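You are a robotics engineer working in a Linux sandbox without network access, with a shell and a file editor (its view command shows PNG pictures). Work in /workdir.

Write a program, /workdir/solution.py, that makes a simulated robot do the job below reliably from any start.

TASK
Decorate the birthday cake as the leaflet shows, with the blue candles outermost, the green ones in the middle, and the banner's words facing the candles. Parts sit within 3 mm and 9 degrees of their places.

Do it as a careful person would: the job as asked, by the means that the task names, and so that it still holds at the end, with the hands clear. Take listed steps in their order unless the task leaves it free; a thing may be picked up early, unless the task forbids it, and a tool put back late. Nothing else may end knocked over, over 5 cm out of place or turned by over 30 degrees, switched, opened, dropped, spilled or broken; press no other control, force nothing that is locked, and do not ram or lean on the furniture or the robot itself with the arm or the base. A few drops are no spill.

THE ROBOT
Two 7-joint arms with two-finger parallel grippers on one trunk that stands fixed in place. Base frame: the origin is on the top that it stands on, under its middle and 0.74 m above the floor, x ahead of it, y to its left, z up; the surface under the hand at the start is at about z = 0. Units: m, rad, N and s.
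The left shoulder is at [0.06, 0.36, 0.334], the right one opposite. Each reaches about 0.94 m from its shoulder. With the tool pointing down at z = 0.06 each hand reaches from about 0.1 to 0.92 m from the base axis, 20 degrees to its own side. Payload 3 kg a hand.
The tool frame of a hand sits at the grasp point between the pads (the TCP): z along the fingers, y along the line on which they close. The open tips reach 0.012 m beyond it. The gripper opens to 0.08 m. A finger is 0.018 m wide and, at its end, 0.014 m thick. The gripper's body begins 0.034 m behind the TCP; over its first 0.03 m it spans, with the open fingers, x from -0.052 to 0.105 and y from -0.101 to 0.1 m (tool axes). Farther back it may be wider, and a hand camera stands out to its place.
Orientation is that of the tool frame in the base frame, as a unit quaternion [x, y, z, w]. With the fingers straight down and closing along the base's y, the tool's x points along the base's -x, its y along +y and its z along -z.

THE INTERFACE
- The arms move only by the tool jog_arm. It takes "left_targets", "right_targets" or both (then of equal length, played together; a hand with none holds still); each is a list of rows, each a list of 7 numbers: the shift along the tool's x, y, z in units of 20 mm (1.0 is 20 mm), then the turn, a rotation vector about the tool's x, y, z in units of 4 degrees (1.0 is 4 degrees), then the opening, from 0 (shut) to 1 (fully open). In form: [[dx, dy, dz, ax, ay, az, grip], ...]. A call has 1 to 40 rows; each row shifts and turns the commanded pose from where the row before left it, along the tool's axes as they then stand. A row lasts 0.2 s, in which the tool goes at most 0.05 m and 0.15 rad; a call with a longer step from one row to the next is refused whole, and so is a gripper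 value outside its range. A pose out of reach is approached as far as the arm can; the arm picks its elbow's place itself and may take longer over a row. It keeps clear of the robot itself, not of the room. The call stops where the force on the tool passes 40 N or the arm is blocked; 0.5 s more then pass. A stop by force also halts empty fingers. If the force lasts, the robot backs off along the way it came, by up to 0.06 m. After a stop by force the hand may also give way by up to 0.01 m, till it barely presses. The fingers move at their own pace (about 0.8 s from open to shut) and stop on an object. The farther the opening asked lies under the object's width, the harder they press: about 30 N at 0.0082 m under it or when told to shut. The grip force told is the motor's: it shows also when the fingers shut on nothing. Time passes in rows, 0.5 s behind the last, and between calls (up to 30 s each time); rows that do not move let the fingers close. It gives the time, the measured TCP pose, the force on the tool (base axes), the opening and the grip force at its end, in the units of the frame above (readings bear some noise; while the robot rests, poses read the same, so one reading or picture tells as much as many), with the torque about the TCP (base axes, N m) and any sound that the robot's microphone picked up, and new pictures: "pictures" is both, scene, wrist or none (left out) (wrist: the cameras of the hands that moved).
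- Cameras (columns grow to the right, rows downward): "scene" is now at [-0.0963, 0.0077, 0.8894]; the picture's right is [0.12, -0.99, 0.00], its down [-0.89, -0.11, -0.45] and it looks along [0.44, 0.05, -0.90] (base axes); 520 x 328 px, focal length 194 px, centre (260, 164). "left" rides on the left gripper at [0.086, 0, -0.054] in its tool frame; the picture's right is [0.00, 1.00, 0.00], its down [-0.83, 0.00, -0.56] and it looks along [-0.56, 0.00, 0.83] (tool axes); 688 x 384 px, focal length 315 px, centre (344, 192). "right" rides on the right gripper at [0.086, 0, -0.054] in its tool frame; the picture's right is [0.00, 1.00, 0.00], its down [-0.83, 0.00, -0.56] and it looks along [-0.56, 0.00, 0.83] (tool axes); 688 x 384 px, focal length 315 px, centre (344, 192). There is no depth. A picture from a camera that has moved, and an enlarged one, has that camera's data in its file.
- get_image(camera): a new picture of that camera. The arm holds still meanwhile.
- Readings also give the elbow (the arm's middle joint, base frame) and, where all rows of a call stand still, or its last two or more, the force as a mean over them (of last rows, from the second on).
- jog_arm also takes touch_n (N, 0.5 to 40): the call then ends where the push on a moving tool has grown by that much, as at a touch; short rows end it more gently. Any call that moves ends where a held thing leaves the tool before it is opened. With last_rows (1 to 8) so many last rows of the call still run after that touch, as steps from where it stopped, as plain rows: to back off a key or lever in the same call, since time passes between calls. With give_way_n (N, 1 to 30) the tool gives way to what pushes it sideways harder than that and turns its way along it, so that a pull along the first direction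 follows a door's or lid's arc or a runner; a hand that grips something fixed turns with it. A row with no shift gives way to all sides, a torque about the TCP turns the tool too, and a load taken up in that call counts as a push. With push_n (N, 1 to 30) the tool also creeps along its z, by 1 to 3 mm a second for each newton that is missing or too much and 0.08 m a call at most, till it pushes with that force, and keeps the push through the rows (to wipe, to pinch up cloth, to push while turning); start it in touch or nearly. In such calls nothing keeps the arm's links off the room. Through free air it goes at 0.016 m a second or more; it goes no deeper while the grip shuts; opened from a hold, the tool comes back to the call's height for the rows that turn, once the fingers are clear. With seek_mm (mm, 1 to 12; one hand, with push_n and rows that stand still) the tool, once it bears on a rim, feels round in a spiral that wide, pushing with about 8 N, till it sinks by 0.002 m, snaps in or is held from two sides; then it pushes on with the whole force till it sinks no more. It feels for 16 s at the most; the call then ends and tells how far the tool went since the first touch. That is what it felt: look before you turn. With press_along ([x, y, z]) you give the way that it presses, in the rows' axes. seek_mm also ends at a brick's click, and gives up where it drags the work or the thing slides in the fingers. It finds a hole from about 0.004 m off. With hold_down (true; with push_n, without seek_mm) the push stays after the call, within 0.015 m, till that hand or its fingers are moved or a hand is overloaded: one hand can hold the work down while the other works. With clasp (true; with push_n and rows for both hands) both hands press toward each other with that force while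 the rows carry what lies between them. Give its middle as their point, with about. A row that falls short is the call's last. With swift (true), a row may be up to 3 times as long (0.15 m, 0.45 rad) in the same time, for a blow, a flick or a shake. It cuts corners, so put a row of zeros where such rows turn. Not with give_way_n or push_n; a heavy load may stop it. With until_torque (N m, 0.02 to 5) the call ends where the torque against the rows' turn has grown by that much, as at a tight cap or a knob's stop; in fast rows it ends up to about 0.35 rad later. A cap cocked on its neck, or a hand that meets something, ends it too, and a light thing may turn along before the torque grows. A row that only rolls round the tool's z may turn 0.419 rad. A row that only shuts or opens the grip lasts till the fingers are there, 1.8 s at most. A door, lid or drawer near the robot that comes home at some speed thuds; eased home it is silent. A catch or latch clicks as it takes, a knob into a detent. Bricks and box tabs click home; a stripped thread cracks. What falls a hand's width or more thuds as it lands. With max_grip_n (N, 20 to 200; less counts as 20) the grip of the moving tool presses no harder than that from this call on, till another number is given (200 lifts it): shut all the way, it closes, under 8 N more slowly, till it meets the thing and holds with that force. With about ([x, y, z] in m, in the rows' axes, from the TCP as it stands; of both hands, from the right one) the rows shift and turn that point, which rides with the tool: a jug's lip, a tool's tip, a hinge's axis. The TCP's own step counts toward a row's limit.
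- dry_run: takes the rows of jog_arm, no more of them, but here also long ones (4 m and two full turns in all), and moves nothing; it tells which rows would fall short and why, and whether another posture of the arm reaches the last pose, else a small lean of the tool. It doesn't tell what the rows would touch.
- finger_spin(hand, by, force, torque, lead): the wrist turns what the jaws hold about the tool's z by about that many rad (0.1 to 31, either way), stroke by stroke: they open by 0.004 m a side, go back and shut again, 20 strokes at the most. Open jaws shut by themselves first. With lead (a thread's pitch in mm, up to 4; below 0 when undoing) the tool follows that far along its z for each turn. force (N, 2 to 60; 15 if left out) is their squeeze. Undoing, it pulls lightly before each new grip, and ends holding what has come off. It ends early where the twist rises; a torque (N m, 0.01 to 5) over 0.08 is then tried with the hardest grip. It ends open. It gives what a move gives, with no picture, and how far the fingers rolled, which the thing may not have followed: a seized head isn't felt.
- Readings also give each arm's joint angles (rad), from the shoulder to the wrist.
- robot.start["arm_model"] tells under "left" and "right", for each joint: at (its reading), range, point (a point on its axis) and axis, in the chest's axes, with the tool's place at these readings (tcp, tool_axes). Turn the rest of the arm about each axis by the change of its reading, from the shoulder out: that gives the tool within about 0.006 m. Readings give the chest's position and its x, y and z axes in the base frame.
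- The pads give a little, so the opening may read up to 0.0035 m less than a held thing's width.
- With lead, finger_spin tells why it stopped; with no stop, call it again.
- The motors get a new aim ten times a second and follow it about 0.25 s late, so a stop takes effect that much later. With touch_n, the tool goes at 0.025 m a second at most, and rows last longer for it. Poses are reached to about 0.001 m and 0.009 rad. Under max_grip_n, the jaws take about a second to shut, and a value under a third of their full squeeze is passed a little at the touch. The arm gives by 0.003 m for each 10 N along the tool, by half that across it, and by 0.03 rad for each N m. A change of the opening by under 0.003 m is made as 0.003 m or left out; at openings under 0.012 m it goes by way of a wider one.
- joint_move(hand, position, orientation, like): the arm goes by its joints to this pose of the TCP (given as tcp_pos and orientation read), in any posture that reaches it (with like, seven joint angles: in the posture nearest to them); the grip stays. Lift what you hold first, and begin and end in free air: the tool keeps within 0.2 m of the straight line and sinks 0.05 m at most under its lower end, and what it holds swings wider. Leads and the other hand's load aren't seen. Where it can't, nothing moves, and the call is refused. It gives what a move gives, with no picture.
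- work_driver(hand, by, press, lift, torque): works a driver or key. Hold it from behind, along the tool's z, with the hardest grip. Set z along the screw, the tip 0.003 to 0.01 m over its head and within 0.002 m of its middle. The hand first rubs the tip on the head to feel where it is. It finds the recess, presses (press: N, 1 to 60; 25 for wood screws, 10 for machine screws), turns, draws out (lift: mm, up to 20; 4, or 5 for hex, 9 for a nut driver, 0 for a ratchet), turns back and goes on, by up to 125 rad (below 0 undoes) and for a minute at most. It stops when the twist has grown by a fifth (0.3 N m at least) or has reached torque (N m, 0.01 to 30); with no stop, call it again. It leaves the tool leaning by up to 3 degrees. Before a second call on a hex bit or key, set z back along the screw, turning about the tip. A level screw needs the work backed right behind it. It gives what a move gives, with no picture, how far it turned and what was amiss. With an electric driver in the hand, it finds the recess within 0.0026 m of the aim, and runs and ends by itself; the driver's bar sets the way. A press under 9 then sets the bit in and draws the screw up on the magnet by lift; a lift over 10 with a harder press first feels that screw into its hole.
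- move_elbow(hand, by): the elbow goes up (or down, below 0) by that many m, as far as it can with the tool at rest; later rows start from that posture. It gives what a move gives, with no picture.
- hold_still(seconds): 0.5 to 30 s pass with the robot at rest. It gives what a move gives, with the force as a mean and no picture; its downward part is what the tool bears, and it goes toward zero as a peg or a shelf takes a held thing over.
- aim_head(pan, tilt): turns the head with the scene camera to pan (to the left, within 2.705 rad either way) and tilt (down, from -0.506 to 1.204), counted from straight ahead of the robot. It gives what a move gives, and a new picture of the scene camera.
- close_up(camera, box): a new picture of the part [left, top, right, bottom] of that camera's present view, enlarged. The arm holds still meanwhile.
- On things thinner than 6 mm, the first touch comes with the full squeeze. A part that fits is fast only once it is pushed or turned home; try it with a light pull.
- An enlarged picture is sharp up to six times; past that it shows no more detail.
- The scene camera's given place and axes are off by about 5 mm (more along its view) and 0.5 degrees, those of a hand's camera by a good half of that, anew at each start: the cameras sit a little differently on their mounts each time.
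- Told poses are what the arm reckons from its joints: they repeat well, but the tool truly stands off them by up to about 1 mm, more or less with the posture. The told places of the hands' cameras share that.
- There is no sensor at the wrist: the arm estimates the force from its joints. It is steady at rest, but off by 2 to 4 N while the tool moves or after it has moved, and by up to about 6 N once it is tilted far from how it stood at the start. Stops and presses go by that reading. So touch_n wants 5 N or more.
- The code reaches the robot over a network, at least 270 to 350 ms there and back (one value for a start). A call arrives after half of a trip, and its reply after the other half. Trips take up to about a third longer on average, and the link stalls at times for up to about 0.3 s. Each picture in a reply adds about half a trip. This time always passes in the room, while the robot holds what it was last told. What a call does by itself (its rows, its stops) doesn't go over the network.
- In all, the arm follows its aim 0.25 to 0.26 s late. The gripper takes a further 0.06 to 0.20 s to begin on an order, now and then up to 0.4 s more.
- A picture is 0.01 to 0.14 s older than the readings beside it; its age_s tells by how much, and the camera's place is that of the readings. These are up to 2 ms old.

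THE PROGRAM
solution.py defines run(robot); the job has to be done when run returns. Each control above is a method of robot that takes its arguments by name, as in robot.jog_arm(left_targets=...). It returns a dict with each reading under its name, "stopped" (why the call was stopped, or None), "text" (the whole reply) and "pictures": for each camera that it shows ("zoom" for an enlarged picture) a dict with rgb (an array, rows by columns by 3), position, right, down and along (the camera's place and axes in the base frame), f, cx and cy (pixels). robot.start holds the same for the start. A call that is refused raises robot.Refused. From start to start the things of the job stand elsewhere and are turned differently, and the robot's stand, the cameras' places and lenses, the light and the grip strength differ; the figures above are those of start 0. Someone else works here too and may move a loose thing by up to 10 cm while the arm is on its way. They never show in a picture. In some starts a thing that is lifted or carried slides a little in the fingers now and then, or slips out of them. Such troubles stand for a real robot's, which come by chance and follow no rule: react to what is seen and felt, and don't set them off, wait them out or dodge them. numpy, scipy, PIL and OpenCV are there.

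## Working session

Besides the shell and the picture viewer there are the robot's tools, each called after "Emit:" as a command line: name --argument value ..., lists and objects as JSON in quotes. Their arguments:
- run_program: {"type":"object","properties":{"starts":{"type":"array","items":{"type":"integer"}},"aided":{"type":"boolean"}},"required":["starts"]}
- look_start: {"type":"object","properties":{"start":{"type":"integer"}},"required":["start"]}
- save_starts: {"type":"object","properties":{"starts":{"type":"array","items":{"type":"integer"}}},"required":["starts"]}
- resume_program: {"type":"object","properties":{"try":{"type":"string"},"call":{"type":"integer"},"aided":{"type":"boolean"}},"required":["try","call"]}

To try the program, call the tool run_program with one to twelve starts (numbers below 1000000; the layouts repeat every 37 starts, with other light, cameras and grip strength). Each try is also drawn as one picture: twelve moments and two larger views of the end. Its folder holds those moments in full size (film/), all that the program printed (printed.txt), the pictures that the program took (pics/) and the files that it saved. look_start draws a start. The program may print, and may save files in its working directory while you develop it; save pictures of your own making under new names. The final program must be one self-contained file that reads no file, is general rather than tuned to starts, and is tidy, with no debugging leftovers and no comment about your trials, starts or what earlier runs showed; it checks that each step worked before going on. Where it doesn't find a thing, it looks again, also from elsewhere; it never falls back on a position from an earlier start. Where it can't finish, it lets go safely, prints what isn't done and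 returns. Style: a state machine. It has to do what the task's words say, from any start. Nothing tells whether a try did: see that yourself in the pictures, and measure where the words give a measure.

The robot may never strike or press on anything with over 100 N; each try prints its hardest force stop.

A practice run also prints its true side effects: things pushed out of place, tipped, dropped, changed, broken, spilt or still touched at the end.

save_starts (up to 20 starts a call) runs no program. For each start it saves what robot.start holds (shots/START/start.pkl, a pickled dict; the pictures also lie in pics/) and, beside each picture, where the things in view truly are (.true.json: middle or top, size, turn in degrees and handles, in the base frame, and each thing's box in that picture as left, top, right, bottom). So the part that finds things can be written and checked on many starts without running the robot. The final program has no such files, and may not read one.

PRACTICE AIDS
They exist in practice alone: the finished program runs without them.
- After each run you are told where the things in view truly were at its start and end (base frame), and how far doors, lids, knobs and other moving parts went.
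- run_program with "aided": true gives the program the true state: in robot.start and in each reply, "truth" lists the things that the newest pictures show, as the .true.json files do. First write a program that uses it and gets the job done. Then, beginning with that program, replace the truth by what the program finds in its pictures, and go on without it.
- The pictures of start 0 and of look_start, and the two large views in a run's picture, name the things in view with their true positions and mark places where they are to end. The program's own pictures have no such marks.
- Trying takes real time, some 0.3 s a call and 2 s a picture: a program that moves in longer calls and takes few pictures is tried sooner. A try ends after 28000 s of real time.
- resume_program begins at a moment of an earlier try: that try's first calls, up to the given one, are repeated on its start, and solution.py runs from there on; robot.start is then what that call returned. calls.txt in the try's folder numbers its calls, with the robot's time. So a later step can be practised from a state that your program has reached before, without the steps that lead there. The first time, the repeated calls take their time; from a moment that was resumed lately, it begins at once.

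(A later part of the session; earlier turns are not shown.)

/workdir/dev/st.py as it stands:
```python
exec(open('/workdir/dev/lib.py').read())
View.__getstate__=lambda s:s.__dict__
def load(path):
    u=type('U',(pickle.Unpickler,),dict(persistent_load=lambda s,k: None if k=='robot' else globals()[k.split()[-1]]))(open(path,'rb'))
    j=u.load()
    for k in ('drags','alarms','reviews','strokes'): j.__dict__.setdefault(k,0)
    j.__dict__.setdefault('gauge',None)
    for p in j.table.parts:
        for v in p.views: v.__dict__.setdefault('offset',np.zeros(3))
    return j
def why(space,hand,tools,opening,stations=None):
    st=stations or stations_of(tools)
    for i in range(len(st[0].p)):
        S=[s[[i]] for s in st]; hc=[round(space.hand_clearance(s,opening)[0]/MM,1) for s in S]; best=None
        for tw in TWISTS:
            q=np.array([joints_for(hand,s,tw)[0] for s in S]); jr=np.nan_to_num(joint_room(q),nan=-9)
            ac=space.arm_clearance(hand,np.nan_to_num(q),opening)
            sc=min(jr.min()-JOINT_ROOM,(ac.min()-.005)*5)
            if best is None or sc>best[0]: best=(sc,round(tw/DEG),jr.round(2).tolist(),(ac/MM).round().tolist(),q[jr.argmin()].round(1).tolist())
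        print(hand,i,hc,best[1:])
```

```bash
cd /workdir; cat src/f_kit.py src/h_plan.py
```

```text
# ---------------------------------------------------------------- the kit

# Parts have their origin at the lower end and their z along the axis. Sizes are in millimetres.
SPIKE = lathe((0.4, 0), (2, 3.6), (2, 22.5))
ROSE_SHAPE = Shape(SPIKE, lathe((11.4, 22), (13.4, 28), (13.6, 34), (9.5, 39), (5, 41.5), slack=0.8))
HOLDER_SHAPE = Shape(SPIKE, lathe((8, 22), (10.6, 24.4), (10.6, 25), slack=0.5), lathe((7, 24.5), (7, 37)))
POST_SHAPE = Shape(lathe((1.5, 0), (3, 3), (3, 147), (1.5, 150)), lathe((6, 112), (6, 117)))
CANDLE_SHAPE = Shape(lathe((3, 0), (4, 1.5), (4, 66), (1.5, 69), slack=0.1), lathe((0.4, 68), (0.4, 74), sides=6))


def star_ray(angle):
    rim = [(radius * np.sin(angle + by), 21 + radius * np.cos(angle + by))
           for radius, by in ((0, 0), (7.6, -36 * DEG), (17, 0), (7.6, 36 * DEG))]
    return Solid([(x, y, z) for x, z in rim for y in (-3, 3)])


STAR_SHAPE = Shape(lathe((6, 0), (6, 10)), *map(star_ray, circle(5)))
BANNER_SHAPE = Shape(block((-50, -1.5, 0), (50, 1.5, 28)), block((-55, -1.5, 13), (55, 1.5, 25)),
                     *(lathe((7, 13), (7, 25), at=(x, 0)) for x in (-60, 60)))

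PAD_MIDDLE = 3.25 * MM
FINGER_PLAY = 5 * MM  # between an opened finger and the part
LEANS = DEG * np.array([0, 22, -22, 45, -45, 66, -66, 90, -90, 114, -114, 135, -135, 158, -158, 180])


@dataclass(eq=False)
class Hold:
    """A way to hold a part: the tool's pose in the part's frame."""
    tool: Pose
    width: float
    cost: float
    firm: bool = True  # otherwise it is only good for dragging the part

    @property
    def opening(self):
        return round(max(self.width + 2 * FINGER_PLAY, 0.016), 4)

    def suits(self, shape):
        """Whether the hand clears the part, shut and on its way in."""
        points = self.tool.to_local(np.concatenate([shape.corners, shape.edges[0][::3]]))
        return (hand_distance(points, self.width + 2 * MM).min() > 0.3 * MM
                and all(hand_distance(points + back * UP, self.opening).min() > MM for back in (0, 0.015, 0.03)))


def holds_on(width, height, leans=LEANS, depths=(0,), cost=0.0, clear=0, x=0, closing=np.eye(3)):
    """Holds whose pads centre on the height, or with clear (+1, -1) stay just above or below it."""
    holds = []
    for lean, depth in zip(*grid(leans, depths)):
        axes = closing @ turn(EY, lean) @ TOOL_DOWN
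        extent = 6 + 4.25 * (abs(np.sin(lean)) + abs(np.cos(lean))) - clear * depth * np.cos(lean)
        point = MM * np.array([x, 0, height + clear * extent])
        holds.append(Hold(Pose(point - (PAD_MIDDLE + depth * MM) * axes[:, 2], axes), width * MM, cost + 0.15 * depth))
    return holds


@dataclass(eq=False)
class Kind:
    name: str
    shape: Shape
    colour: str
    turns: int  # in so many turns about its axis it looks the same
    mouth: float  # the height on the part at which it begins to enter its seat
    sink: float  # how far it goes in from there
    drop: float  # how far above its place it is let go
    rests: dict  # the tilts at which it can lie about, in degrees, each with how odd that would be
    offered: list  # holds, some of which may not fit

    @property
    def is_round(self):
        return self.turns > 2

    @property
    def tips(self):
        """The points of the part that enter its seat first."""
        return MM * np.array([(x, 0, 0) for x in ((-60, 60) if self is BANNER else (0,))]) + self.mouth * UP

    def oddness(self, pose):
        """How unlikely it is that the part lies so tilted."""
        tilt = angle_between(pose.z, UP) / DEG
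        return min(odd + ((tilt - abs(rest)) / 6) ** 2 for rest, odd in self.rests.items())

    @cached_property
    def holds(self):
        return [hold for hold in self.offered if hold.suits(self.shape)]

    @cached_property
    def spins(self):
        return Pose(R=turn(UP, circle(self.turns)))


LEVEL, FLAT = {90: 0}, {90: 0, -90: 0}
ACROSS, HALF_TURN = turn(UP, np.pi / 2), turn(UP, np.pi)
SPIKE_HOLDS = holds_on(4, 20.5, LEANS[5:], clear=-1)

ROSE = Kind("rose", ROSE_SHAPE, "red", 24, 0, 22 * MM, 3 * MM, {68: 0, 143: 0, 179: 0, 105: 12},
            holds_on(28, 35, LEANS[:9]) + SPIKE_HOLDS)
HOLDER = Kind("candle holder", HOLDER_SHAPE, "white", 24, 0, 22 * MM, 2.5 * MM, {68: 0, 110: 0, 179: 5, 8: 12, 40: 12, 143: 12},
              holds_on(14, 25, LEANS[:9], (0, 3), clear=1) + SPIKE_HOLDS)
POST = Kind("post", POST_SHAPE, "yellow", 24, 0, 40 * MM, 3 * MM, LEVEL,
            holds_on(6, 134, LEANS[:9], (0, 5)) + holds_on(6, 80, LEANS[3:13], (0, 5), cost=0.3))
CANDLE = Kind("candle", CANDLE_SHAPE, "", 24, 0, 10 * MM, 2 * MM, LEVEL,
              holds_on(8, 55, LEANS[:9], (0, 6.3)) + holds_on(8, 22, LEANS[3:], (0, 6.3), cost=0.5))
STAR = Kind("star", STAR_SHAPE, "yellow", 2, 0, 10 * MM, 1.5 * MM, FLAT,
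            holds_on(6, 24, LEANS[:9]) + holds_on(12, -3, LEANS[7:9], (0, 4), cost=2, closing=ACROSS))
BANNER = Kind("banner", BANNER_SHAPE, "teal", 1, 13 * MM, 33 * MM, 2 * MM, FLAT,
              [hold for side in (np.eye(3), HALF_TURN) for x in (0, -14, 14, -28, 28)
               for hold in holds_on(3, 22.5, LEANS[:7], cost=abs(x) / 25, x=x, closing=side)])
STICKS = POST, CANDLE  # that can serve as a rake

# The cake, with x along the banner and y from the candles toward it.
CAKE_TOP = 87 * MM
CAKE_SHAPE = Shape(lathe((125, 0), (125, 4), sides=36), lathe((101, 4), (101, 83), sides=36))
BEADS = with_radius(0.096 * heading(circle(72)) + 0.0885 * UP, 0.0062)
ROSE_SPOTS = ((0, -14), (-34, 8), (34, 8))
POST_SPOTS = ((-60, 48), (60, 48))
CANDLE_SPOTS = {(-68.6, -18.4): "blue", (-50.2, -50.2): "yellow", (-18.4, -68.6): "green",
                (18.4, -68.6): "green", (50.2, -50.2): "yellow", (68.6, -18.4): "blue"}
RING_PATTERN = Pattern("pink", 0.096 * heading(circle(48)) + 0.09 * UP,
                       np.resize([0.086, 0.076], 48)[:, None] * heading(circle(48)) + 0.09 * UP)


def hole(kind, spot=(0, 0)):
    radius = {POST: 3.4, CANDLE: 4.4}.get(kind, 2.6)
    return lathe((radius, -1), (radius, -0.95), at=spot, slack=0.15, sides=16)


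# The stand that holds the posts, stars, banner and candles, with the places of these.
STAND_TOP, STAND_SINK = 25 * MM, 19 * MM
STAND_SHAPE = Shape(block((-95, -90, 0), (95, 90, 24), slack=0.5), step=4 * MM)
STOCK = ([(POST, (x, 68, 6)) for x in (-75.5, 75.5)] + [(STAR, (x, 70, 29)) for x in (-28, 28)]
         + [(BANNER, (0, 26, 24))] + [(CANDLE, (x, y, 6)) for x in (-60, 0, 60) for y in (-20, -65)])
PEGS = with_radius(MM * np.array([(x, y, z) for x, y in ((-28, 70), (28, 70), (-60, 26), (60, 26))
                                  for z in (30, 38, 46)]), 0.004)
BOARD_SHAPE = Shape(block((-95, -85, 0), (95, 85, 30), slack=0.5), step=4 * MM)
RACK_SHAPE = Shape(block((-108, -108, 0), (108, 108, 110)))
BOARD_PATTERN = border_pattern("wood", *polygon_border(
    [(-95, -90, 20), (95, -90, 20), (95, 90, 20), (-95, 90, 20), (-95, -90, 20)], 9), (24, 6, 14))
BANNER_PATTERN = Pattern("teal", MM * np.stack(grid(np.arange(-60, 61, 10), [23, 26, 29], [38, 50]), -1),
                         MM * np.stack(grid(np.arange(-60, 61, 10), [-23, -26, -29], [38, 50]), -1))

# A leaflet stands like a tent; x runs from its foot toward its ridge.
LEAFLET_SHAPE = Shape(Solid([(x, y, z) for x, z in ((-96, 0), (96, 265), (200, 0)) for y in (-210, 210)]))
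LEAFLET_PATTERN = border_pattern("light", *polygon_border(
    [(30, 210, 174), (-96, 210, 0), (-96, -210, 0), (30, -210, 174)], 15), (4, 9, 4, 16))
ARM_BASE_SHAPE = Shape(lathe((80, 0), (80, 60), (62, 150)), block((-160, -98, 0), (25, 98, 25)),
                       block((-160, -80, 0), (0, 80, 140)))


# ---------------------------------------------------------------- choosing holds

STANDOFF = 0.05  # behind a hold, along the tool
RISE = 0.05  # of the entry over the standoff
LIFT = 0.08
HOVER = 5 * MM  # of a part over its seat
PASS_COST = 3.0


@dataclass
class Reach:
    """A way for a hand to come to a part or its seat, with the postures at entry, standoff, hold and lift."""
    hand: str
    hold: Hold
    tool: Pose
    q: np.ndarray
    cost: float


def stations_of(tool):
    standoff = tool.shifted(-STANDOFF * tool.z)
    return [standoff.shifted(RISE * UP), standoff, tool, tool.shifted(LIFT * UP)]


def reaches(space, hand, poses, holds, costs, near, most):
    """The best reach for each of the holds on a part that may count as being at any of the poses."""
    found = []
    for opening in {hold.opening for hold in holds}:
        which, spin = grid([i for i, hold in enumerate(holds) if hold.opening == opening], np.arange(len(poses.p)))
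        tools = poses[spin] @ join([hold.tool for hold in holds])[which]
        cost = np.broadcast_to(costs, (len(poses.p), len(holds)))[spin, which]
        found += [Reach(hand, holds[which[p.index]], tools[p.index], p.q, p.cost)
                  for p in postures(space, hand, stations_of(tools), opening, cost, near, which, most=most)]
    return sorted(found, key=lambda reach: reach.cost)


def pinches(space, hand, part, near, rng, count=700):
    """Reaches that nip a lying part from above, whichever way it lies: good enough to drag it."""
    points, centre = part.pose.to_world(part.shape.balls[:, :3]), part.pose.at(*part.shape.centroid)
    found = []
    for width in (0.024, 0.036, 0.05, 0.07):
        opening = Hold(Pose(), width, 0.0).opening
        yaw, lean, roll, along, across = rng.uniform(-1, 1, (5, count)) * [[np.pi], [0.9], [0.12], [0.006], [0.5]]
        axes = turn(UP, yaw) @ turn(EY, lean) @ turn(EX, roll) @ TOOL_DOWN
        across *= width - 0.02
        tools = Pose(centre, axes) @ Pose(np.stack([along, across, np.full(count, -PAD_MIDDLE)], -1))
        lowest = tools.to_world(hand_points(opening))[..., 2].min(-1)
        tools = tools.shifted((points[:, 2].min() + 2 * MM - lowest)[:, None] * UP)
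        local, core = tools.to_local(points), tools.to_local(centre[None])[:, 0]
        play = np.min([hand_distance(local + back * UP, opening).min(-1) for back in (0, 0.012, 0.025)], axis=0)
        fits = (play > 2.5 * MM) & (np.abs(core[:, 0]) < 6 * MM) & (core[:, 2] < 11 * MM)
        cost = 2 * np.abs(tools.y @ part.pose.z) + lean ** 2 + 40 * np.abs(across) + 100 * np.abs(core[:, 0])
        stations = [*stations_of(tools)[:3], stations_of(tools)[1]]
        for p in postures(space, hand, stations, opening, np.where(fits, cost, np.inf), near, most=1):
            found.append(Reach(hand, Hold(part.pose.inverse() @ tools[p.index], width, 0.0, False),
                               tools[p.index], p.q, p.cost))
    return found


def cramping(space, spots):
    """How much stands in the way of a hand that comes down on the spots."""
    rings = np.concatenate([radius * heading(circle(12)) + rise * UP
                            for radius, rise in ((0.025, 0.015), (0.045, 0.025), (0.07, 0.045), (0.11, 0.05))])
    return 12 * (space.distance(spots[:, None] + rings) < 0.012).mean(-1)


def rake_stroke(table, space, hand, load, part, rng, count=4000):
    """Postures and tool poses with which a held stick sweeps a part into the open, or None."""
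    centre = part.pose.at(*part.shape.centroid)
    bearing, slope, spin = rng.uniform(-np.pi, np.pi, (3, count))
    lean, lead, push = rng.uniform((0, 0.012, 0.035), (1.1, 0.04, 0.08), (count, 3)).T[..., None]
    way, axis = heading(bearing), np.cos(lean) * UP + np.sin(lean) * heading(slope)
    spot = np.array([*centre[:2], part.corners[:, 2].min()])
    tips = spot - lead * way + 0.01 * UP - 0.005 * axis / np.cos(lean)
    start = Pose(tips, swing(UP, axis) @ turn(UP, spin)) @ load.hold.tool
    stroke = [start.shifted(share * (lead + push) * way) for share in (0, 0.25, 0.5, 0.75, 1)]
    path = [start.shifted(LIFT * UP), *stroke, stroke[-1].shifted(0.035 * UP)]
    cost = sum(cramping(space, spot + share * push * way) for share in (0.4, 1))
    cost += np.abs(dot(axis, way)) - lean[:, 0] + 30 * lead[:, 0]
    stick = moved_balls(load.hold.tool.inverse(), load.part.shape.balls)[::2, :3]
    for tools, touched in zip(path, [[]] * 2 + [[part]] * 5):
        live = np.nonzero(np.isfinite(cost))[0]
        gaps = table.space([load.part, *touched]).distance(tools[live].to_world(stick)).min(-1, initial=1)
        cost[live[gaps < 1.5 * MM]] = np.inf
    for posture in postures(space, hand, path, load.hold.opening, cost, least=3 * MM, most=1):
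        return posture.q, [tools[posture.index] for tools in stroke]
    return None


def seating_cost(kind, hold):
    """Upright holds are better, and so are those from which the hand's camera sees past the part to its seat."""
    view = View(hold.tool @ CAMERA_MOUNT, FOCAL_LENGTH, PICTURE_SIZE / 2)
    points = np.concatenate([kind.tips, kind.tips - 0.012 * UP])
    fingers = Thing(hand_shape(round(hold.width, 3), 6), hold.tool)
    seen = view.contains(view.project(points), 15) & ~fingers.hides(points, view.pose.p, MM)
    steep = np.clip((32 * DEG - angle_between(view.pose.p, UP)) / (10 * DEG), 0, 1)
    return hold.cost + 0.3 * angle_between(hold.tool.z, -UP) ** 2 + max(steep, 2 - 2 * seen.mean())


def seat_reaches(table, space, hand, seat, holds, drop, whims=0.0):
    """The best reach for each of the holds at which a part is let go so far above its seat."""
    marks = table.marks(seat)
    poses = table.seat_pose(seat, marks) @ seat.kind.spins
    hovering = poses.shifted((seat.sink + HOVER) * UP)[:, None] @ join([hold.tool for hold in holds])
    eyes = (hovering @ CAMERA_MOUNT).p.reshape(-1, 3)
    screens = table.screens(marks + table.spare_parts(seat.kind, seat.colour))
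    seen = np.mean([in_sight(screens, eyes, mouth + 3 * MM * UP, 2 * MM) for mouth in mouths_of(marks)], axis=0)
    costs = [seating_cost(seat.kind, hold) for hold in holds] + 1.5 * (1 - seen).reshape(-1, len(holds))
    return reaches(space, hand, poses.shifted(drop * UP), holds, costs + whims, None, len(holds))


def can_pass(kind, first, second):
    """A rough test whether two hands find room on the part with these holds."""
    others = kind.spins @ second.tool
    apart = norm(others.at(0, 0, PAD_MIDDLE) - first.tool.at(0, 0, PAD_MIDDLE)) > 0.02
    return (apart & (angle_between(others.z, first.tool.z) > 85 * DEG)).any()


def onward_costs(table, space, seat):
    """For each hand and hold, what it costs to seat the part from there, with up to two passes."""
    kind, holds = seat.kind, seat.kind.holds
    costs = {hand: np.full(len(holds), np.inf) for hand in HANDS}
    for hand in HANDS:
        for reach in seat_reaches(table, space, hand, seat, holds, kind.drop):
            costs[hand][holds.index(reach.hold)] = reach.cost
    passes = np.array([[PASS_COST + a.cost if can_pass(kind, a, b) else np.inf for b in holds] for a in holds])
    for _ in range(2):
        costs = {hand: np.minimum(costs[hand], (passes + costs[OTHER[hand]]).min(1)) for hand in HANDS}
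    return costs


def pass_stations(tool):
    return [tool.shifted(-back * tool.z) for back in (0.075, 0.03, 0)]


def pass_plans(space, giver, held, part, onward, rng, count=5000):
    """Yields ways to pass the part on: the giver's reach and the taker's, the best first."""
    taker, kind = OTHER[giver], part.kind
    which, spin = grid(np.nonzero(np.isfinite(onward))[0], np.arange(kind.turns))
    if not len(which):
        return
    takes = held.tool.inverse() @ kind.spins[spin] @ join([hold.tool for hold in kind.holds])[which]
    gaps = np.zeros(len(which))
    for opening in {hold.opening for hold in kind.holds}:
        alike = np.array([kind.holds[i].opening == opening for i in which])
        if alike.any():
            gaps[alike] = hand_gaps(takes[alike], opening, held.opening)
    pair_costs = np.where(gaps > 1.5 * MM, onward[which] + 1.5 * np.maximum(1 - gaps / 0.005, 0), np.inf)
    pair_costs += np.maximum(angle_between(takes.z, -UP) - 60 * DEG, 0)
    if np.isinf(pair_costs.min()):
        return
    chances = np.exp(pair_costs.min() - pair_costs)
    pair = rng.choice(len(which), count, p=chances / chances.sum())
    across = unit(-SIDE[giver] * EY + 0.35 * rng.normal(size=(count, 3)))
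    axes = turn(across, rng.uniform(-np.pi, np.pi, count)) @ swing(unit(UP - takes.z[pair]), across)
    gives = Pose(rng.uniform((0.25, -0.2, 0.18), (0.55, 0.2, 0.4), (count, 3)), axes)
    tools = gives @ takes[pair]
    sights = [unit(gives.p - pose.at(*CAMERA_MOUNT.p)) for pose in (gives, tools)]
    costs = pair_costs[pair] + least_strain(taker, tools) + 3 * gives.p[:, 2] + dot(*sights) ** 2
    costs[space.distance(gives.p) < 0.06] = np.inf
    backs = gives.shifted(-STANDOFF * gives.z)
    for give in postures(space, giver, [gives, backs], held.opening, costs, least=0.02, most=40):
        hold, tool = kind.holds[which[pair[give.index]]], tools[[give.index]]
        stations = pass_stations(tool)
        if sweep_clearance(space, stations, hold.opening)[0] < 0.02:
            continue
        shared = space.with_arm(giver, give.q[0], held.opening)
        for take in postures(shared, taker, stations, hold.opening):
            yield (Reach(giver, held, gives[give.index], give.q, give.cost),
                   Reach(taker, hold, tool[0], take.q, onward[which[pair[give.index]]]))


def hand_gaps(tools, opening, other_opening):
    """Between a hand that comes to the tool poses and another hand at the origin."""
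    gaps = np.zeros(len(tools.p))
    facing = tools.z[:, 2] < 0.1
    tools = tools[facing]
    gaps[facing] = np.min([np.minimum(hand_distance(at.to_world(hand_points(opening)), other_opening).min(-1),
                                      hand_distance(at.to_local(hand_points(other_opening)), opening).min(-1))
                           for at in (tools, tools.shifted(-0.015 * tools.z))], axis=0)
    return gaps
```

```bash
cd /workdir; cat src/g_table.py; cat /tmp/dd1.txt
```

```text
# ---------------------------------------------------------------- what is known of the table

MAST = (-0.1, 0.0, 0.11, 1.0)
ARM_BASES = [Thing(ARM_BASE_SHAPE, Pose(shoulder * (1, 1, 0))) for shoulder in SHOULDER.values()]


@dataclass(eq=False)
class Part(Thing):
    kind: Kind
    colour: str
    base: Thing = None  # the stand or the cake that it stands in
    views: list = field(default_factory=list)  # of it, as it lies loose
    failures: int = 0
    is_stuck: bool = None  # whether it lies where no fingers get at it


@dataclass(eq=False)
class Seat:
    """A place on the cake, in a hole or on other seats' parts, or else a hole in the stand."""
    kind: Kind
    spot: tuple
    colour: str
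    on: tuple = ()
    in_stand: bool = False
    part: Part = None
    failures: int = 0

    @property
    def sink(self):
        return STAND_SINK if self.in_stand else self.kind.sink

    def __str__(self):
        return f"the {self.colour} {self.kind.name} " + ("in the stand" if self.in_stand else f"at {self.spot} mm")


def leaflet_seats():
    roses = [Seat(ROSE, spot, ROSE.colour) for spot in ROSE_SPOTS]
    posts = [Seat(POST, spot, POST.colour) for spot in POST_SPOTS]
    banner = Seat(BANNER, (0, POST_SPOTS[0][1]), BANNER.colour, tuple(posts))
    stars = [Seat(STAR, post.spot, STAR.colour, (post,)) for post in posts]
    holders = [Seat(HOLDER, spot, HOLDER.colour) for spot in CANDLE_SPOTS]
    candles = [Seat(CANDLE, holder.spot, CANDLE_SPOTS[holder.spot], (holder,)) for holder in holders]
    return [*roses, *posts, banner, *stars, *holders, *candles]


def places(xs, ys, step, yaws=(0.0,)):
    return np.stack(grid(np.arange(*xs, step), np.arange(*ys, step), np.asarray(yaws)), -1)


def flat_freedom(thing, shift, spin):
    return Freedom(thing.pose.p, [shift * EX, shift * EY, 0.5 * MM * UP], [spin * UP])


def part_freedom(kind, pose, shift, rise, tilt, spin=None, pivot=None):
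    """Shifts over the table and upward, tilts of the axis and, unless the part is round, turns about it."""
    turns = [tilt * pose.x, tilt * pose.y] + ([] if kind.is_round else [(spin or tilt) * pose.z])
    pivot = pose.at(*kind.shape.centroid) if pivot is None else pivot
    return Freedom(pivot, [shift * EX, shift * EY, rise * UP], turns)


def mouths_of(marks):
    return np.array([mark.pose.at(0, 0, mark.shape.corners[:, 2].max(initial=0)) for mark in marks])


def colour_share(thing, colour, view):
    """How much of a thing's visible body shows the colour."""
    inside = [solid.middle + share * (solid.corners - solid.middle) for share in (0.15, 0.3, 0.45, 0.6, 0.75)
              for solid in thing.shape.solids if solid.hull.volume > 200 * MM ** 3]
    points = thing.pose.to_world(np.concatenate(inside))
    pixels = view.project(points[view.without(thing).shows(points)])
    return view.sample(view.mask("grey" if colour == "white" else colour), pixels).mean() if len(pixels) else 0.0


def wall_distance(views, outward, distances, line):
    """At which of the distances the dark table meets a light wall along the line, and how clearly."""
    lines, total, count = distances[:, None, None] * outward + line, 0, 10
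    for view in views:
        seen = view.contains(view.project(lines), 4)
        wall, table = (view.sample(view.mask("light"), view.project(lines + by * outward)) for by in (0.008, -0.008))
        total, count = total + (np.clip((wall - table) / 0.25, -1, 1) * seen).sum(1), count + seen.sum(1)
    return distances[np.argmax(total / count)], np.max(total / count)


def clusters(points, area, least_area):
    """The middles of the thickest heaps of points, each of which stands for an area."""
    while len(points):
        some = points[::len(points) // 300 + 1]
        near = norm(some[:, None] - points) < 0.014
        heap = points[near[near.sum(1).argmax()]]
        if len(heap) * area < least_area:
            return
        yield heap.mean(0)
        points = points[norm(points - heap.mean(0)) > 0.022]


class Table:
    def __init__(self, rng):
        self.rng = rng
        self.cake = self.stand = None
        self.boards, self.leaflets, self.clutter, self.parts = [], [], [], []
        self.seats = leaflet_seats()
        self.back_wall, self.right_wall = 0.69, -0.52

    @property
    def blocks(self):
        return [thing for thing in (self.stand, *self.boards, *self.clutter) if thing]

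    @property
    def loose_parts(self):
        return [part for part in self.parts if not part.base]

    def space(self, without=()):
        space = Space(np.array([-0.5, self.right_wall, 0]), np.array([self.back_wall, 1.3, 1.4]), [MAST])
        for base in ARM_BASES:
            space.drums.append((*base.pose.p[:2], 0.08, 0.14))
            space.boxes.append((base.pose, np.array([-0.16, -0.098, 0]), np.array([0.025, 0.098, 0.025])))
        if not (self.cake and self.stand and self.leaflets):
            space.boxes += [(Pose(), np.array([x, -2, 0]), np.array([1, 2, top])) for x, top in ((0.4, 0.28), (0.1, 0.2))]
            return space
        space.drums += [(*self.cake.pose.p[:2], 0.101, CAKE_TOP), (*self.cake.pose.p[:2], 0.127, 0.006),
                        (*self.cake.pose.p[:2], 0.109, 0.017)]
        space.boxes += [(thing.pose, thing.shape.corners.min(0), thing.shape.corners.max(0)) for thing in self.blocks]
        for leaflet in self.leaflets:
            slope = leaflet.pose @ Pose(-0.096 * EX, turn(EY, 36 * DEG))
            space.boxes.append((slope, np.array([-0.008, -0.217, -0.006]), np.array([0.25, 0.217, 0.335])))
        space.balls = np.concatenate([moved_balls(self.cake.pose, BEADS), moved_balls(self.stand.pose, PEGS)] + [
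            moved_balls(part.pose, part.shape.balls) for part in self.parts if part not in without])
        return space

    def screens(self, without=()):
        things = [self.cake, *self.blocks, *self.leaflets, *ARM_BASES, *self.parts]
        beads = [Balls(moved_balls(self.cake.pose, BEADS))] if self.cake else []
        return [thing for thing in things if thing and thing not in without] + beads

    def ground(self, points):
        """The height of what a part would lie on."""
        height = np.where(norm(points[..., :2] - self.cake.pose.p[:2]) < 0.098, CAKE_TOP, 0.0)
        for board in (self.stand, *self.boards):
            size = board.shape.corners.max(0)
            height = np.where((np.abs(board.pose.to_local(points)[..., :2]) < size[:2]).all(-1), size[2], height)
        return height

    def is_on_cake(self, part):
        return norm(part.middle[:2] - self.cake.pose.p[:2]) < 0.1

    def on_table(self, points):
        return box_distance(points, np.array([0.03, self.right_wall, -1]), np.array([self.back_wall, 1.0, 1])) < 0

    def shift(self, thing, pose):
        """Notes a new pose of the cake or the stand; what stands in it goes along."""
        motion = pose @ thing.pose.inverse()
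        for moved in [thing] + [part for part in self.parts if part.base is thing]:
            moved.pose = motion @ moved.pose

    def marks(self, seat):
        """What the seat's part goes into or onto."""
        mouth = Pose((*MM * np.array(seat.spot), STAND_TOP if seat.in_stand else CAKE_TOP))
        return [under.part for under in seat.on] or [Thing(Shape(hole(seat.kind)), self.base_of(seat).pose @ mouth)]

    def base_of(self, seat):
        return self.stand if seat.in_stand else self.cake

    def home_of(self, part):
        """The seat in the stand that a part stands in."""
        return Seat(part.kind, tuple(self.stand.pose.inverse().at(*part.pose.p)[:2] / MM), part.colour, in_stand=True)

    def seat_pose(self, seat, marks):
        mouths = mouths_of(marks)
        axis = unit(np.mean([mark.pose.z for mark in marks], axis=0) + 0.3 * UP)
        along = mouths[1] - mouths[0] if len(marks) > 1 else self.cake.pose.x
        across = unit(np.cross(axis, along * (1, 1, 0)))
        axes = np.stack([np.cross(across, axis), across, axis], -1)
        return Pose(mouths.mean(0) - (seat.kind.mouth + seat.sink) * axis, axes)

    def spare_parts(self, kind, colour):
        seated = [seat.part for seat in self.seats]
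        return [part for part in self.parts if (part.kind, part.colour) == (kind, colour) and part not in seated]

    def missing(self):
        """The kinds and colours of which fewer parts are known than the cake needs."""
        wanted = [(seat.kind, seat.colour) for seat in self.seats if not seat.part]
        return [sort for sort in dict.fromkeys(wanted) if len(self.spare_parts(*sort)) < wanted.count(sort)]

    # ------------------------------------------------------------ the large things

    def has_moved(self, thing, view):
        """Whether the view ought to show the cake or a board well, but does not show it in its place."""
        pattern = RING_PATTERN if thing is self.cake else BOARD_PATTERN
        seen = np.all([view.without(thing).shows(thing.pose.to_world(side), 3 * MM) for side in (pattern.on, pattern.off)],
                      axis=0)
        if seen.mean() < 0.4:
            return False
        shown = Pattern(pattern.colour, pattern.on[seen], pattern.off[seen])
        here = np.array([[*thing.pose.p[:2], thing.pose.yaw]])
        return shown.matches([view], here, self.rng, spread=(0.002, 0.002, 0.01))[0][1] < 0.25

    def find_cake(self, views):
        (pose, score), = RING_PATTERN.matches(views, places((0.12, 0.65), (-0.7, 0.7), 0.007), self.rng,
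                                              spread=(0.004, 0.004, 0))
        return pose.p if score > 0.4 else None

    def fit_cake(self, centre, views):
        """Finds how the cake is turned, from its open holes and from the parts that stand in the others."""
        solids = []
        for seat in self.seats:
            if seat.part:
                pose = self.cake.pose.inverse() @ seat.part.pose
                solids += [Solid(pose.to_world(s.corners) / MM, 0.5) for s in seat.part.shape.solids]
            elif not seat.on:
                solids.append(Solid(hole(seat.kind, seat.spot).corners / MM + CAKE_TOP / MM * UP, 0.3))
        freedom = Freedom(centre, [2.5 * MM * EX, 2.5 * MM * EY], [5 * DEG * UP])
        seeds = [(Pose(centre, turn(UP, yaw)), freedom) for yaw in circle(30)]
        fit = best_fits(Shape(*solids), seeds, views, self.rng, 4)[0]
        if fit.quality < 0.5:
            return False
        if self.cake:
            self.shift(self.cake, fit.pose)
        self.cake = self.cake or Thing(CAKE_SHAPE, fit.pose)
        return True

    def find_boards(self, views):
        """Tells the wooden boards apart: the stand has the banner on it, a bare one is low, others may be high."""
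        found = BOARD_PATTERN.matches(views, places((0.12, 0.65), (-0.8, 1.05), 0.016, DEG * np.arange(0, 90, 10)),
                                      self.rng, 4)
        turned = [pose @ Pose(R=turn(UP, circle(4))) for pose, score in found if score > 0.35]
        if not turned:
            return
        poses = join(turned)
        if self.stand:
            distance, angle = poses.gap_to(self.stand.pose)
            if distance.min() < 0.13:
                self.shift(self.stand, poses[np.argmin(distance + 0.01 * angle)])
        elif (banners := BANNER_PATTERN.scores(poses, views)).max() > 0.06:
            self.stand = Thing(STAND_SHAPE, poses[banners.argmax()])
            self.parts += [Part(kind.shape, self.stand.pose @ Pose(MM * np.array(at)), kind, kind.colour, self.stand)
                           for kind, at in STOCK]
        if self.stand:
            self.refit_board(self.stand, views)
            boards = [self.other_board(poses, views) for poses in turned if norm(poses.p[0] - self.stand.pose.p) > 0.12]
            self.boards = boards + [old for old in self.boards if all(norm(old.pose.p - b.pose.p) > 0.12 for b in boards)]

    def other_board(self, poses, views):
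        top = poses[0].to_world(places((-0.07, 0.071), (-0.07, 0.071), 0.005) + 0.03 * UP)
        wood = [view.sample(view.mask("wood"), view.project(top[view.shows(top)])) for view in views]
        if np.concatenate(wood).mean() < 0.93:
            return Thing(RACK_SHAPE, poses[0])
        seeds = [(poses[i], flat_freedom(Thing(BOARD_SHAPE, poses[i]), 3 * MM, 2 * DEG)) for i in (0, 1)]
        return Thing(BOARD_SHAPE, best_fits(BOARD_SHAPE, seeds, views, self.rng)[0].pose)

    def refit_board(self, board, views):
        views = [view.without(board) for view in views]
        fit = fit_pose(board.shape, board.pose, flat_freedom(board, 3 * MM, 1.5 * DEG), views, self.rng)
        if fit.quality > 0.45 and sum(fit.seen) > 150:
            self.shift(board, Pose(fit.pose.p * (1, 1, 0), fit.pose.R))

    def find_leaflets(self, views):
        found = LEAFLET_PATTERN.matches(views, places((0.5, 0.75), (-0.5, 1.25), 0.008, DEG * np.arange(-12, 13, 3)),
                                        self.rng, 2, (0.005, 0.005, 0.02), apart=0.43)
        self.leaflets = [Thing(LEAFLET_SHAPE, pose) for pose, score in found if score > 0.25]

    def find_walls(self, views):
        back, score = wall_distance(views, EX, np.arange(0.6, 0.86, 0.002), np.arange(-0.5, 1, 0.01)[:, None] * EY)
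        if score > 0.22:
            self.back_wall = back - 0.012
        right, score = wall_distance(views, -EY, np.arange(0.45, 1.1, 0.002), np.arange(0.05, 0.65, 0.01)[:, None] * EX)
        self.right_wall = 0.012 - right if score > 0.5 else min(self.stand.pose.p[1] - 0.25, self.right_wall)

    def find_clutter(self, views):
        """Flat things of other kits, known by their brown colour."""
        self.clutter = []
        for view in views:
            pixels = np.argwhere(cv2.morphologyEx(view.mask("brown"), cv2.MORPH_OPEN, np.ones((2, 2))))[:, ::-1]
            points = view.on_level(pixels, 0.01)
            points = points[self.on_table(points) & in_sight(view.in_way + self.screens(), points, view.pose.p, 0.006)]
            cells = np.zeros((200, 400), np.uint8)
            cells[tuple((points[:, :2] / 0.005 + (0, 200)).astype(int).clip(0, (199, 399)).T)] = 1
            count, labels = cv2.connectedComponents(cv2.dilate(cells, np.ones((5, 5))))
            for label in range(1, count):
                spots = (np.argwhere(cells & (labels == label)) + (0.5, -199.5)) * 0.005
                (x, y), size, yaw = cv2.minAreaRect(np.float32(spots))
                if len(spots) > 40:
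                    half = np.array(size) / 2 / MM + 6
                    self.clutter.append(Thing(Shape(block((*-half, 0), (*half, 35))), flat_pose(x, y, yaw * DEG)))

    def read_candle_colours(self, view):
        """Shares out the colours that are still needed among the candles in the stand."""
        candles = [part for part in self.parts if part.kind is CANDLE and part.base is self.stand]
        colours = [seat.colour for seat in self.seats if seat.kind is CANDLE]
        shares = [{colour: colour_share(part, colour, view) for colour in set(colours)} for part in candles]
        best = max(permutations(colours, len(candles)), key=lambda order: sum(map(dict.get, shares, order)))
        for part, colour in zip(candles, best):
            part.colour = colour

    # ------------------------------------------------------------ loose parts

    def stray_spots(self, view, colour):
        """Where the view shows the colour on the table with no known thing to account for it."""
        step = int(view.f / FOCAL_LENGTH + 0.3)
        pixels = step * np.argwhere(view.mask(colour)[::step, ::step])[:, ::-1]
        screens = view.in_way + self.screens()
        for level in (0.0, *{board.shape.corners[:, 2].max() for board in (self.stand, *self.boards)}, CAKE_TOP):
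            points = view.on_level(pixels, level + 0.005)
            points = points[(self.ground(points) == level) & self.on_table(points)]
            points = points[in_sight(screens, points, view.pose.p, 0.004)]
            if len(points) and level < 0.1:
                area = (step / view.scale_at(points.mean(0))) ** 2
                yield from clusters(points, area, 60 * MM * MM)

    def grounded(self, shape, pose, view):
        """The pose, moved along the line of sight till the shape rests on what is under it."""
        centre = pose.at(*shape.centroid)
        height = centre[2] - pose.to_world(shape.corners)[:, 2].min() + self.ground(centre[None])[0]
        return pose.shifted(view.on_level(view.project(centre), height) - centre)

    def loose_freedom(self, kind, pose, shift, tilt):
        """A part next to an edge may lean on it, and so lie higher."""
        around = pose.at(*kind.shape.centroid) + 0.016 * heading(circle(12))
        return part_freedom(kind, pose, shift, 5 * MM if np.ptp(self.ground(around)) else 0.6 * MM, tilt)

    def fit_loose(self, kind, spot, views, rivals=()):
        """The likeliest fit out of all ways in which a part can lie at a spot that the first view showed."""
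        level, fits = self.ground(spot[None])[0], list(rivals)
        for tilt in kind.rests:
            rest, seeds = turn(EX, tilt * DEG), []
            height = level - ((kind.shape.corners - kind.shape.centroid) @ rest.T)[:, 2].min()
            centre = views[0].on_level(views[0].project(spot), height)
            for axes in turn(UP, circle(4 + int(14 * abs(np.sin(tilt * DEG))))) @ rest:
                pose = Pose(centre - axes @ kind.shape.centroid, axes)
                seeds.append((pose, self.loose_freedom(kind, pose, 0.15 * kind.shape.radius, 7 * DEG)))
            fits += best_fits(kind.shape, seeds, views, self.rng, 2)
        return max(fits, key=lambda fit: fit.evidence - kind.oddness(fit.pose))


class Search:
    """The places on the table that no picture has shown yet, when parts are thought to lie round a middle."""

    def __init__(self, table, middle):
        self.middle, self.looks = middle * (1, 1, 0), 0
        spots = places((0.04, table.back_wall), (table.right_wall, 0.85), 0.015) + 0.008 * UP
        spots[:, 2] += table.ground(spots)
        self.spots = spots[table.space(table.parts).distance(spots) > 0.004]

    def note(self, view):
        self.spots = self.spots[~view.shows(self.spots, 0.003)]

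    def next_points(self):
        """Takes out the likeliest patch of places; None when no likely ones are left."""
        weights = np.exp(-(norm(self.spots - self.middle) / 0.25) ** 2)
        if weights.sum() < 1:
            return None
        near = norm(self.spots[:, None] - self.spots) < 0.07
        patch = near[np.argmax(near @ weights)]
        points, self.spots = self.spots[patch], self.spots[~patch]
        self.looks += 1
        return points[::len(points) // 10 + 1]
```

```bash
cd /workdir; cat src/d_body.py
```

```text
# ---------------------------------------------------------------- cameras and motion

CAMERA_MOUNT = Pose((0.086, 0, -0.054), np.array([[0, -0.8267, -0.5627], [1, 0, 0], [0, -0.5627, 0.8267]]))
PICTURE_SIZE = np.array([688, 384])
FOCAL_LENGTH = 315
EDGE_BINS = 12
# Colours as the logarithms of red over green and of green over blue.
COLOURS = {"grey": (0, 0), "cream": (0.06, 0.15), "wood": (0.19, 0.35), "brown": (0.53, 0.6),
           "pink": (0.55, -0.14), "red": (1.25, -0.3), "yellow": (0.25, 0.9), "teal": (-0.45, 0.04),
           "blue": (-0.4, -0.27), "green": (-0.35, 0.6)}


class View:
    """A picture with the camera that took it, and what stood in its way."""

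    def __init__(self, pose, f, centre, rgb=None):
        self.pose, self.f, self.centre, self.rgb = pose, f, np.asarray(centre, float), rgb
        self.size = PICTURE_SIZE if rgb is None else np.array(rgb.shape[1::-1])
        self.doubt = 0.8 * MM  # how far the picture may lie off
        self.offset = np.zeros(3)  # by which its place has been corrected
        self.in_way = []  # the robot's own parts that may hide things
        self.screens = []  # things that may hide others
        self.cast = 0.0  # the colour that grey takes on

    def without(self, *things):
        """The same view, for finding these things themselves."""
        view = copy(self)
        view.screens = [screen for screen in self.screens if screen not in things]
        return view

    def shift(self, offset, doubt):
        self.pose, self.offset, self.doubt = self.pose.shifted(offset), self.offset + offset, doubt

    def project(self, points):
        local = (points - self.pose.p) @ self.pose.R
        return self.centre + self.f * local[..., :2] / np.maximum(local[..., 2:], 1e-3)

    def rays(self, pixels):
        flat = (np.asarray(pixels, float) - self.centre) / self.f
        return unit(np.concatenate([flat, np.ones_like(flat[..., :1])], -1) @ self.pose.R.T)

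    def on_level(self, pixels, height):
        """Where the rays through pixels meet a level plane."""
        rays = self.rays(pixels)
        return self.pose.p + rays * ((height - self.pose.p[2]) / np.minimum(rays[..., 2], -1e-3))[..., None]

    def scale_at(self, point):
        """Pixels to the metre."""
        return self.f / max((point - self.pose.p) @ self.pose.z, 0.02)

    def contains(self, pixels, border=0):
        return ((pixels >= border) & (pixels <= self.size - 1 - border)).all(-1)

    def shows(self, points, margin=0.8 * MM):
        seen = self.contains(self.project(points), 2)
        seen[seen] = in_sight(self.in_way + self.screens, points[seen], self.pose.p, margin)
        return seen

    def outline_length(self, thing):
        """How many millimetres of a thing's outline are in sight."""
        return thing.shape.outline(thing.pose, self.without(thing)).lengths.sum()

    def sample(self, image, pixels):
        if not len(pixels):
            return np.zeros(0)
        flat = np.asarray(pixels, np.float32).reshape(len(pixels), -1, 2)
        values = cv2.remap(image, flat, None, cv2.INTER_LINEAR, borderMode=cv2.BORDER_REPLICATE)
        return values.reshape(pixels.shape[:-1] + image.shape[2:])

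    @cached_property
    def logs(self):
        return np.log(cv2.GaussianBlur(self.rgb.astype(np.float32), (0, 0), 0.7 + self.f / 2000) + 6)

    @property
    def chroma(self):
        return self.logs[..., :2] - self.logs[..., 1:]

    @cached_property
    def colour_numbers(self):
        chroma = self.chroma - self.cast
        return np.uint8(np.argmin([norm(chroma - np.float32(colour)) for colour in COLOURS.values()], axis=0))

    def mask(self, colour):
        """Where the picture shows a colour. White is grey that is brighter than what lies round it."""
        if colour == "light":
            return self.logs[..., 1]
        if colour != "white":
            return np.float32(self.colour_numbers == list(COLOURS).index(colour))
        reach = 2 * int(9 * self.f / FOCAL_LENGTH) + 1
        above = cv2.morphologyEx(self.logs[..., 2], cv2.MORPH_TOPHAT, np.ones((reach, reach)))
        ground = cv2.blur(cv2.morphologyEx(self.logs[..., 2], cv2.MORPH_CLOSE, np.ones((5, 5))), (3 * reach, 3 * reach))
        return self.mask("grey") * (above > 0.3) * (self.logs[..., 2] > ground + 0.1)

    @cached_property
    def tensor(self):
        """The squared colour gradient (xx, xy, yy), in units of the picture's grain."""
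        r, g, b = np.moveaxis(np.sqrt(self.rgb.astype(np.float32) + 10), -1, 0)
        tensor = 0
        for channel in (r + g + b, r - g, r + g - 2 * b):
            smooth = cv2.GaussianBlur(channel, (0, 0), 1.3)
            gx, gy = cv2.Sobel(smooth, -1, 1, 0), cv2.Sobel(smooth, -1, 0, 1)
            grain = max(1.48 * np.median(np.abs([gx[::3, ::3], gy[::3, ::3]])), 0.02)
            tensor = tensor + np.stack([gx * gx, gx * gy, gy * gy], -1) / np.float32(grain ** 2)
        return tensor

    @cached_property
    def edge_distance(self):
        """For each bin of directions, the distance in pixels to the nearest edge that runs that way."""
        xx, xy, yy = np.moveaxis(self.tensor, -1, 0)
        angle = np.arctan2(2 * xy, xx - yy) / 2
        strength = 10 * np.sqrt((xx + yy + np.hypot(xx - yy, 2 * xy)) / 2)
        edges = cv2.Canny(np.int16(strength * np.cos(angle)), np.int16(strength * np.sin(angle)),
                          38, 65, L2gradient=True) > 0
        edges &= strength > 1.2 * cv2.GaussianBlur(strength, (0, 0), 3) + 15
        apart = np.abs(wrap(2 * angle[edges] - circle(EDGE_BINS)[:, None])) / 2
        clear = np.ones((EDGE_BINS,) + edges.shape, np.uint8)
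        clear[:, edges] = apart > 15 * DEG
        return np.array([np.minimum(cv2.distanceTransform(c, cv2.DIST_L2, 3), 255) for c in clear], np.uint8)


def in_sight(screens, points, eye, margin):
    """Which of the straight lines from the eye to the points pass all screens."""
    seen = np.ones(len(points), bool)
    for screen in screens:
        seen[seen] = ~screen.hides(points[seen], eye, margin)
    return seen


def as_list(values):
    return [float(v) for v in values]


class Body:
    """The robot's controls, and what is known of its state."""

    def __init__(self, robot):
        self.robot = robot
        self.tool, self.q, self.opening, self.force = {}, {}, {}, {}
        self.read(robot.start)
        self.aim = dict(self.tool)  # the commanded poses
        self.grip = dict(self.opening)  # the commanded openings
        self.mount_error = {hand: Pose() for hand in HANDS}
        self.cast = {hand: 0.0 for hand in HANDS}
        self.refused = []

    def read(self, reply):
        for hand in HANDS:
            if hand + "_tcp_pos" in reply:
                axes = Rotation.from_quat(reply[hand + "_orientation"]).as_matrix()
                self.tool[hand] = Pose(reply[hand + "_tcp_pos"], axes)
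                self.q[hand] = np.array(reply[hand + "_joint angles"])
                self.opening[hand] = round(reply[hand + "_opening"], 4)
                self.force[hand] = np.array(reply[hand + "_contact_force"])

    def jog(self, hand, *targets, speed=0.2, opening=None, **options):
        """Moves along straight lines through the targets. Returns why it stopped early, or None."""
        if opening is not None:
            self.grip[hand] = opening
        grip = float(np.clip(self.grip[hand] / FULL_OPENING, 0, 1))
        poses = [self.aim[hand]]
        for target in targets or poses[:1]:
            distance, angle = poses[-1].gap_to(target)
            count = int(max(distance / min(0.2 * speed, 0.048), angle / 0.12)) + 1
            line = poses[-1].toward(target, np.arange(1, count + 1) / count)
            poses += [line[i] for i in range(count)]
        steps = [a.inverse() @ b for a, b in zip(poses, poses[1:])]
        rows = [as_list([*s.p / 0.02, *rotation_vector(s.R) / (4 * DEG), grip]) for s in steps]
        for first in range(0, len(rows), 40):
            reply = self.robot.jog_arm(**{hand + "_targets": rows[first:first + 40]}, **options)
            self.read(reply)
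            self.aim[hand] = poses[min(first + 40, len(rows))]
            if reply["stopped"]:
                self.aim[hand] = self.tool[hand]
                return reply["stopped"]
        return None

    def joint_move(self, hand, q, splits=3):
        """Goes straight to a posture; a move that is refused as a whole is made in pieces. Returns its success."""
        target = tool_pose(hand, q)
        try:
            reply = self.robot.joint_move(hand=hand, position=as_list(target.p), like=as_list(q),
                                          orientation=as_list(Rotation.from_matrix(target.R).as_quat()))
        except self.robot.Refused:
            if not splits:
                self.refused.append((hand, q))
                return False
            return all(self.joint_move(hand, piece, splits - 1) for piece in ((self.q[hand] + q) / 2, q))
        self.read(reply)
        self.aim[hand] = self.tool[hand] if reply["stopped"] else target
        if reply["stopped"]:
            raise Trouble(f"the {hand} arm was stopped on its way: {reply['stopped']}")
        return True

    def view_from(self, hand, picture):
        """The picture's own axes are fresher than the last reading; its place is taken from that reading."""
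        axes = np.stack([picture["right"], picture["down"], picture["along"]], -1)
        self.tool[hand] = Pose(self.tool[hand].p, Rotation.from_matrix(axes).as_matrix() @ CAMERA_MOUNT.R.T)
        centre = np.array([picture["cx"], picture["cy"]]) - 0.5
        view = View(self.camera(hand), picture["f"], centre, picture["rgb"])
        view.cast = self.cast[hand]
        return view

    def camera(self, hand):
        return self.tool[hand] @ CAMERA_MOUNT @ self.mount_error[hand]

    def picture(self, hand, box=None):
        if box is None:
            return self.view_from(hand, self.robot.get_image(camera=hand)["pictures"][hand])
        reply = self.robot.close_up(camera=hand, box=[int(round(v)) for v in box])
        return self.view_from(hand, reply["pictures"]["zoom"])

    def close_up(self, hand, points, margin):
        """An enlarged picture of the hand's camera that takes in the points and a margin round them."""
        view, size = View(self.camera(hand), FOCAL_LENGTH, PICTURE_SIZE / 2), PICTURE_SIZE
        points = np.atleast_2d(points)
        pixels = view.project(points)
        low, high = pixels.min(0), pixels.max(0)
        share = ((high - low + 2 * margin * view.scale_at(points.mean(0))) / size).max()
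        half = np.clip(share, 1 / 6, 1) * size / 2
        middle = np.clip((low + high) / 2, half, size - half)
        return self.picture(hand, [*(middle - half), *(middle + half)])


def view_poses(target, eyes, rng, spread=0.7):
    """Tool poses that put the hand's camera at the eyes, with the target somewhere in its clear field."""
    count = len(eyes)
    ray = unit(np.stack([rng.uniform(-0.9, 0.9, count) * spread, rng.uniform(-0.6, 0.3, count) * spread,
                         np.ones(count)], -1))
    sight = unit(target - eyes)
    axes = turn(sight, rng.uniform(-np.pi, np.pi, count)) @ swing(ray, sight)
    return Pose(eyes, axes) @ CAMERA_MOUNT.inverse()
```

```bash
cd /workdir; sleep 120; cat /tmp/dd1.txt; ls -la /tmp/dry/ | tail -8; ps aux | grep dry.py | head
```

```text
seed 017_start13@0272 lay -1 yaw -98 done 6 cpu 5 passes 0 moves 6 {}
seed 017_start4@0239 lay -1 yaw 0 done 6 cpu 3 passes 0 moves 7 {}
seed 017_start5@0227 lay -1 yaw 97 done 5 cpu 5 passes 0 moves 0 {}
    T 9 banner(0, 48):plan:no hand gets at the banner
seed 017_start1@0111 lay -1 yaw 92 done 3 cpu 10 passes 1 moves 10 {}
seed 017_start0@0331 lay -1 yaw -91 done 11 cpu 108 passes 4 moves 49 {'choose': 17, 'plan': 42, 'approach': 13, 'hand_over': 16, 'align': 14}
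    T 1 candle h(-18.4, -68.6):align:the seat of the white candle holder at (-18.4, -68.6) mm is not to be made out
    N 1 jog clearance drag candle holder  -2.2
    N 2 dragged candle holder  0
    N 2 poor view register align candle holder  [ 0. 12. 14. 12.] right 14 62 (-18.4, -68.6)
-rw-r--r-- 1 agent agent   67 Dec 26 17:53 017_start4@0239:0:1.txt
-rw-r--r-- 1 agent agent  122 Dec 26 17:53 017_start5@0227:0:1.txt
-rw-r--r-- 1 agent agent  512 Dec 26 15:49 1.txt
-rw-r--r-- 1 agent agent  499 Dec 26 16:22 11:0:3.txt
-rw-r--r-- 1 agent agent  348 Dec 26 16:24 18:3:4.txt
-rw-r--r-- 1 agent agent  123 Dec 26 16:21 1:3:4.txt
-rw-r--r-- 1 agent agent  500 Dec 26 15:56 2.txt
-rw-r--r-- 1 agent agent 1896 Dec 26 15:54 3.txt
agent     5681  0.0  0.0   4320  2628 ?        S    17:55   0:00 grep dry.py
```

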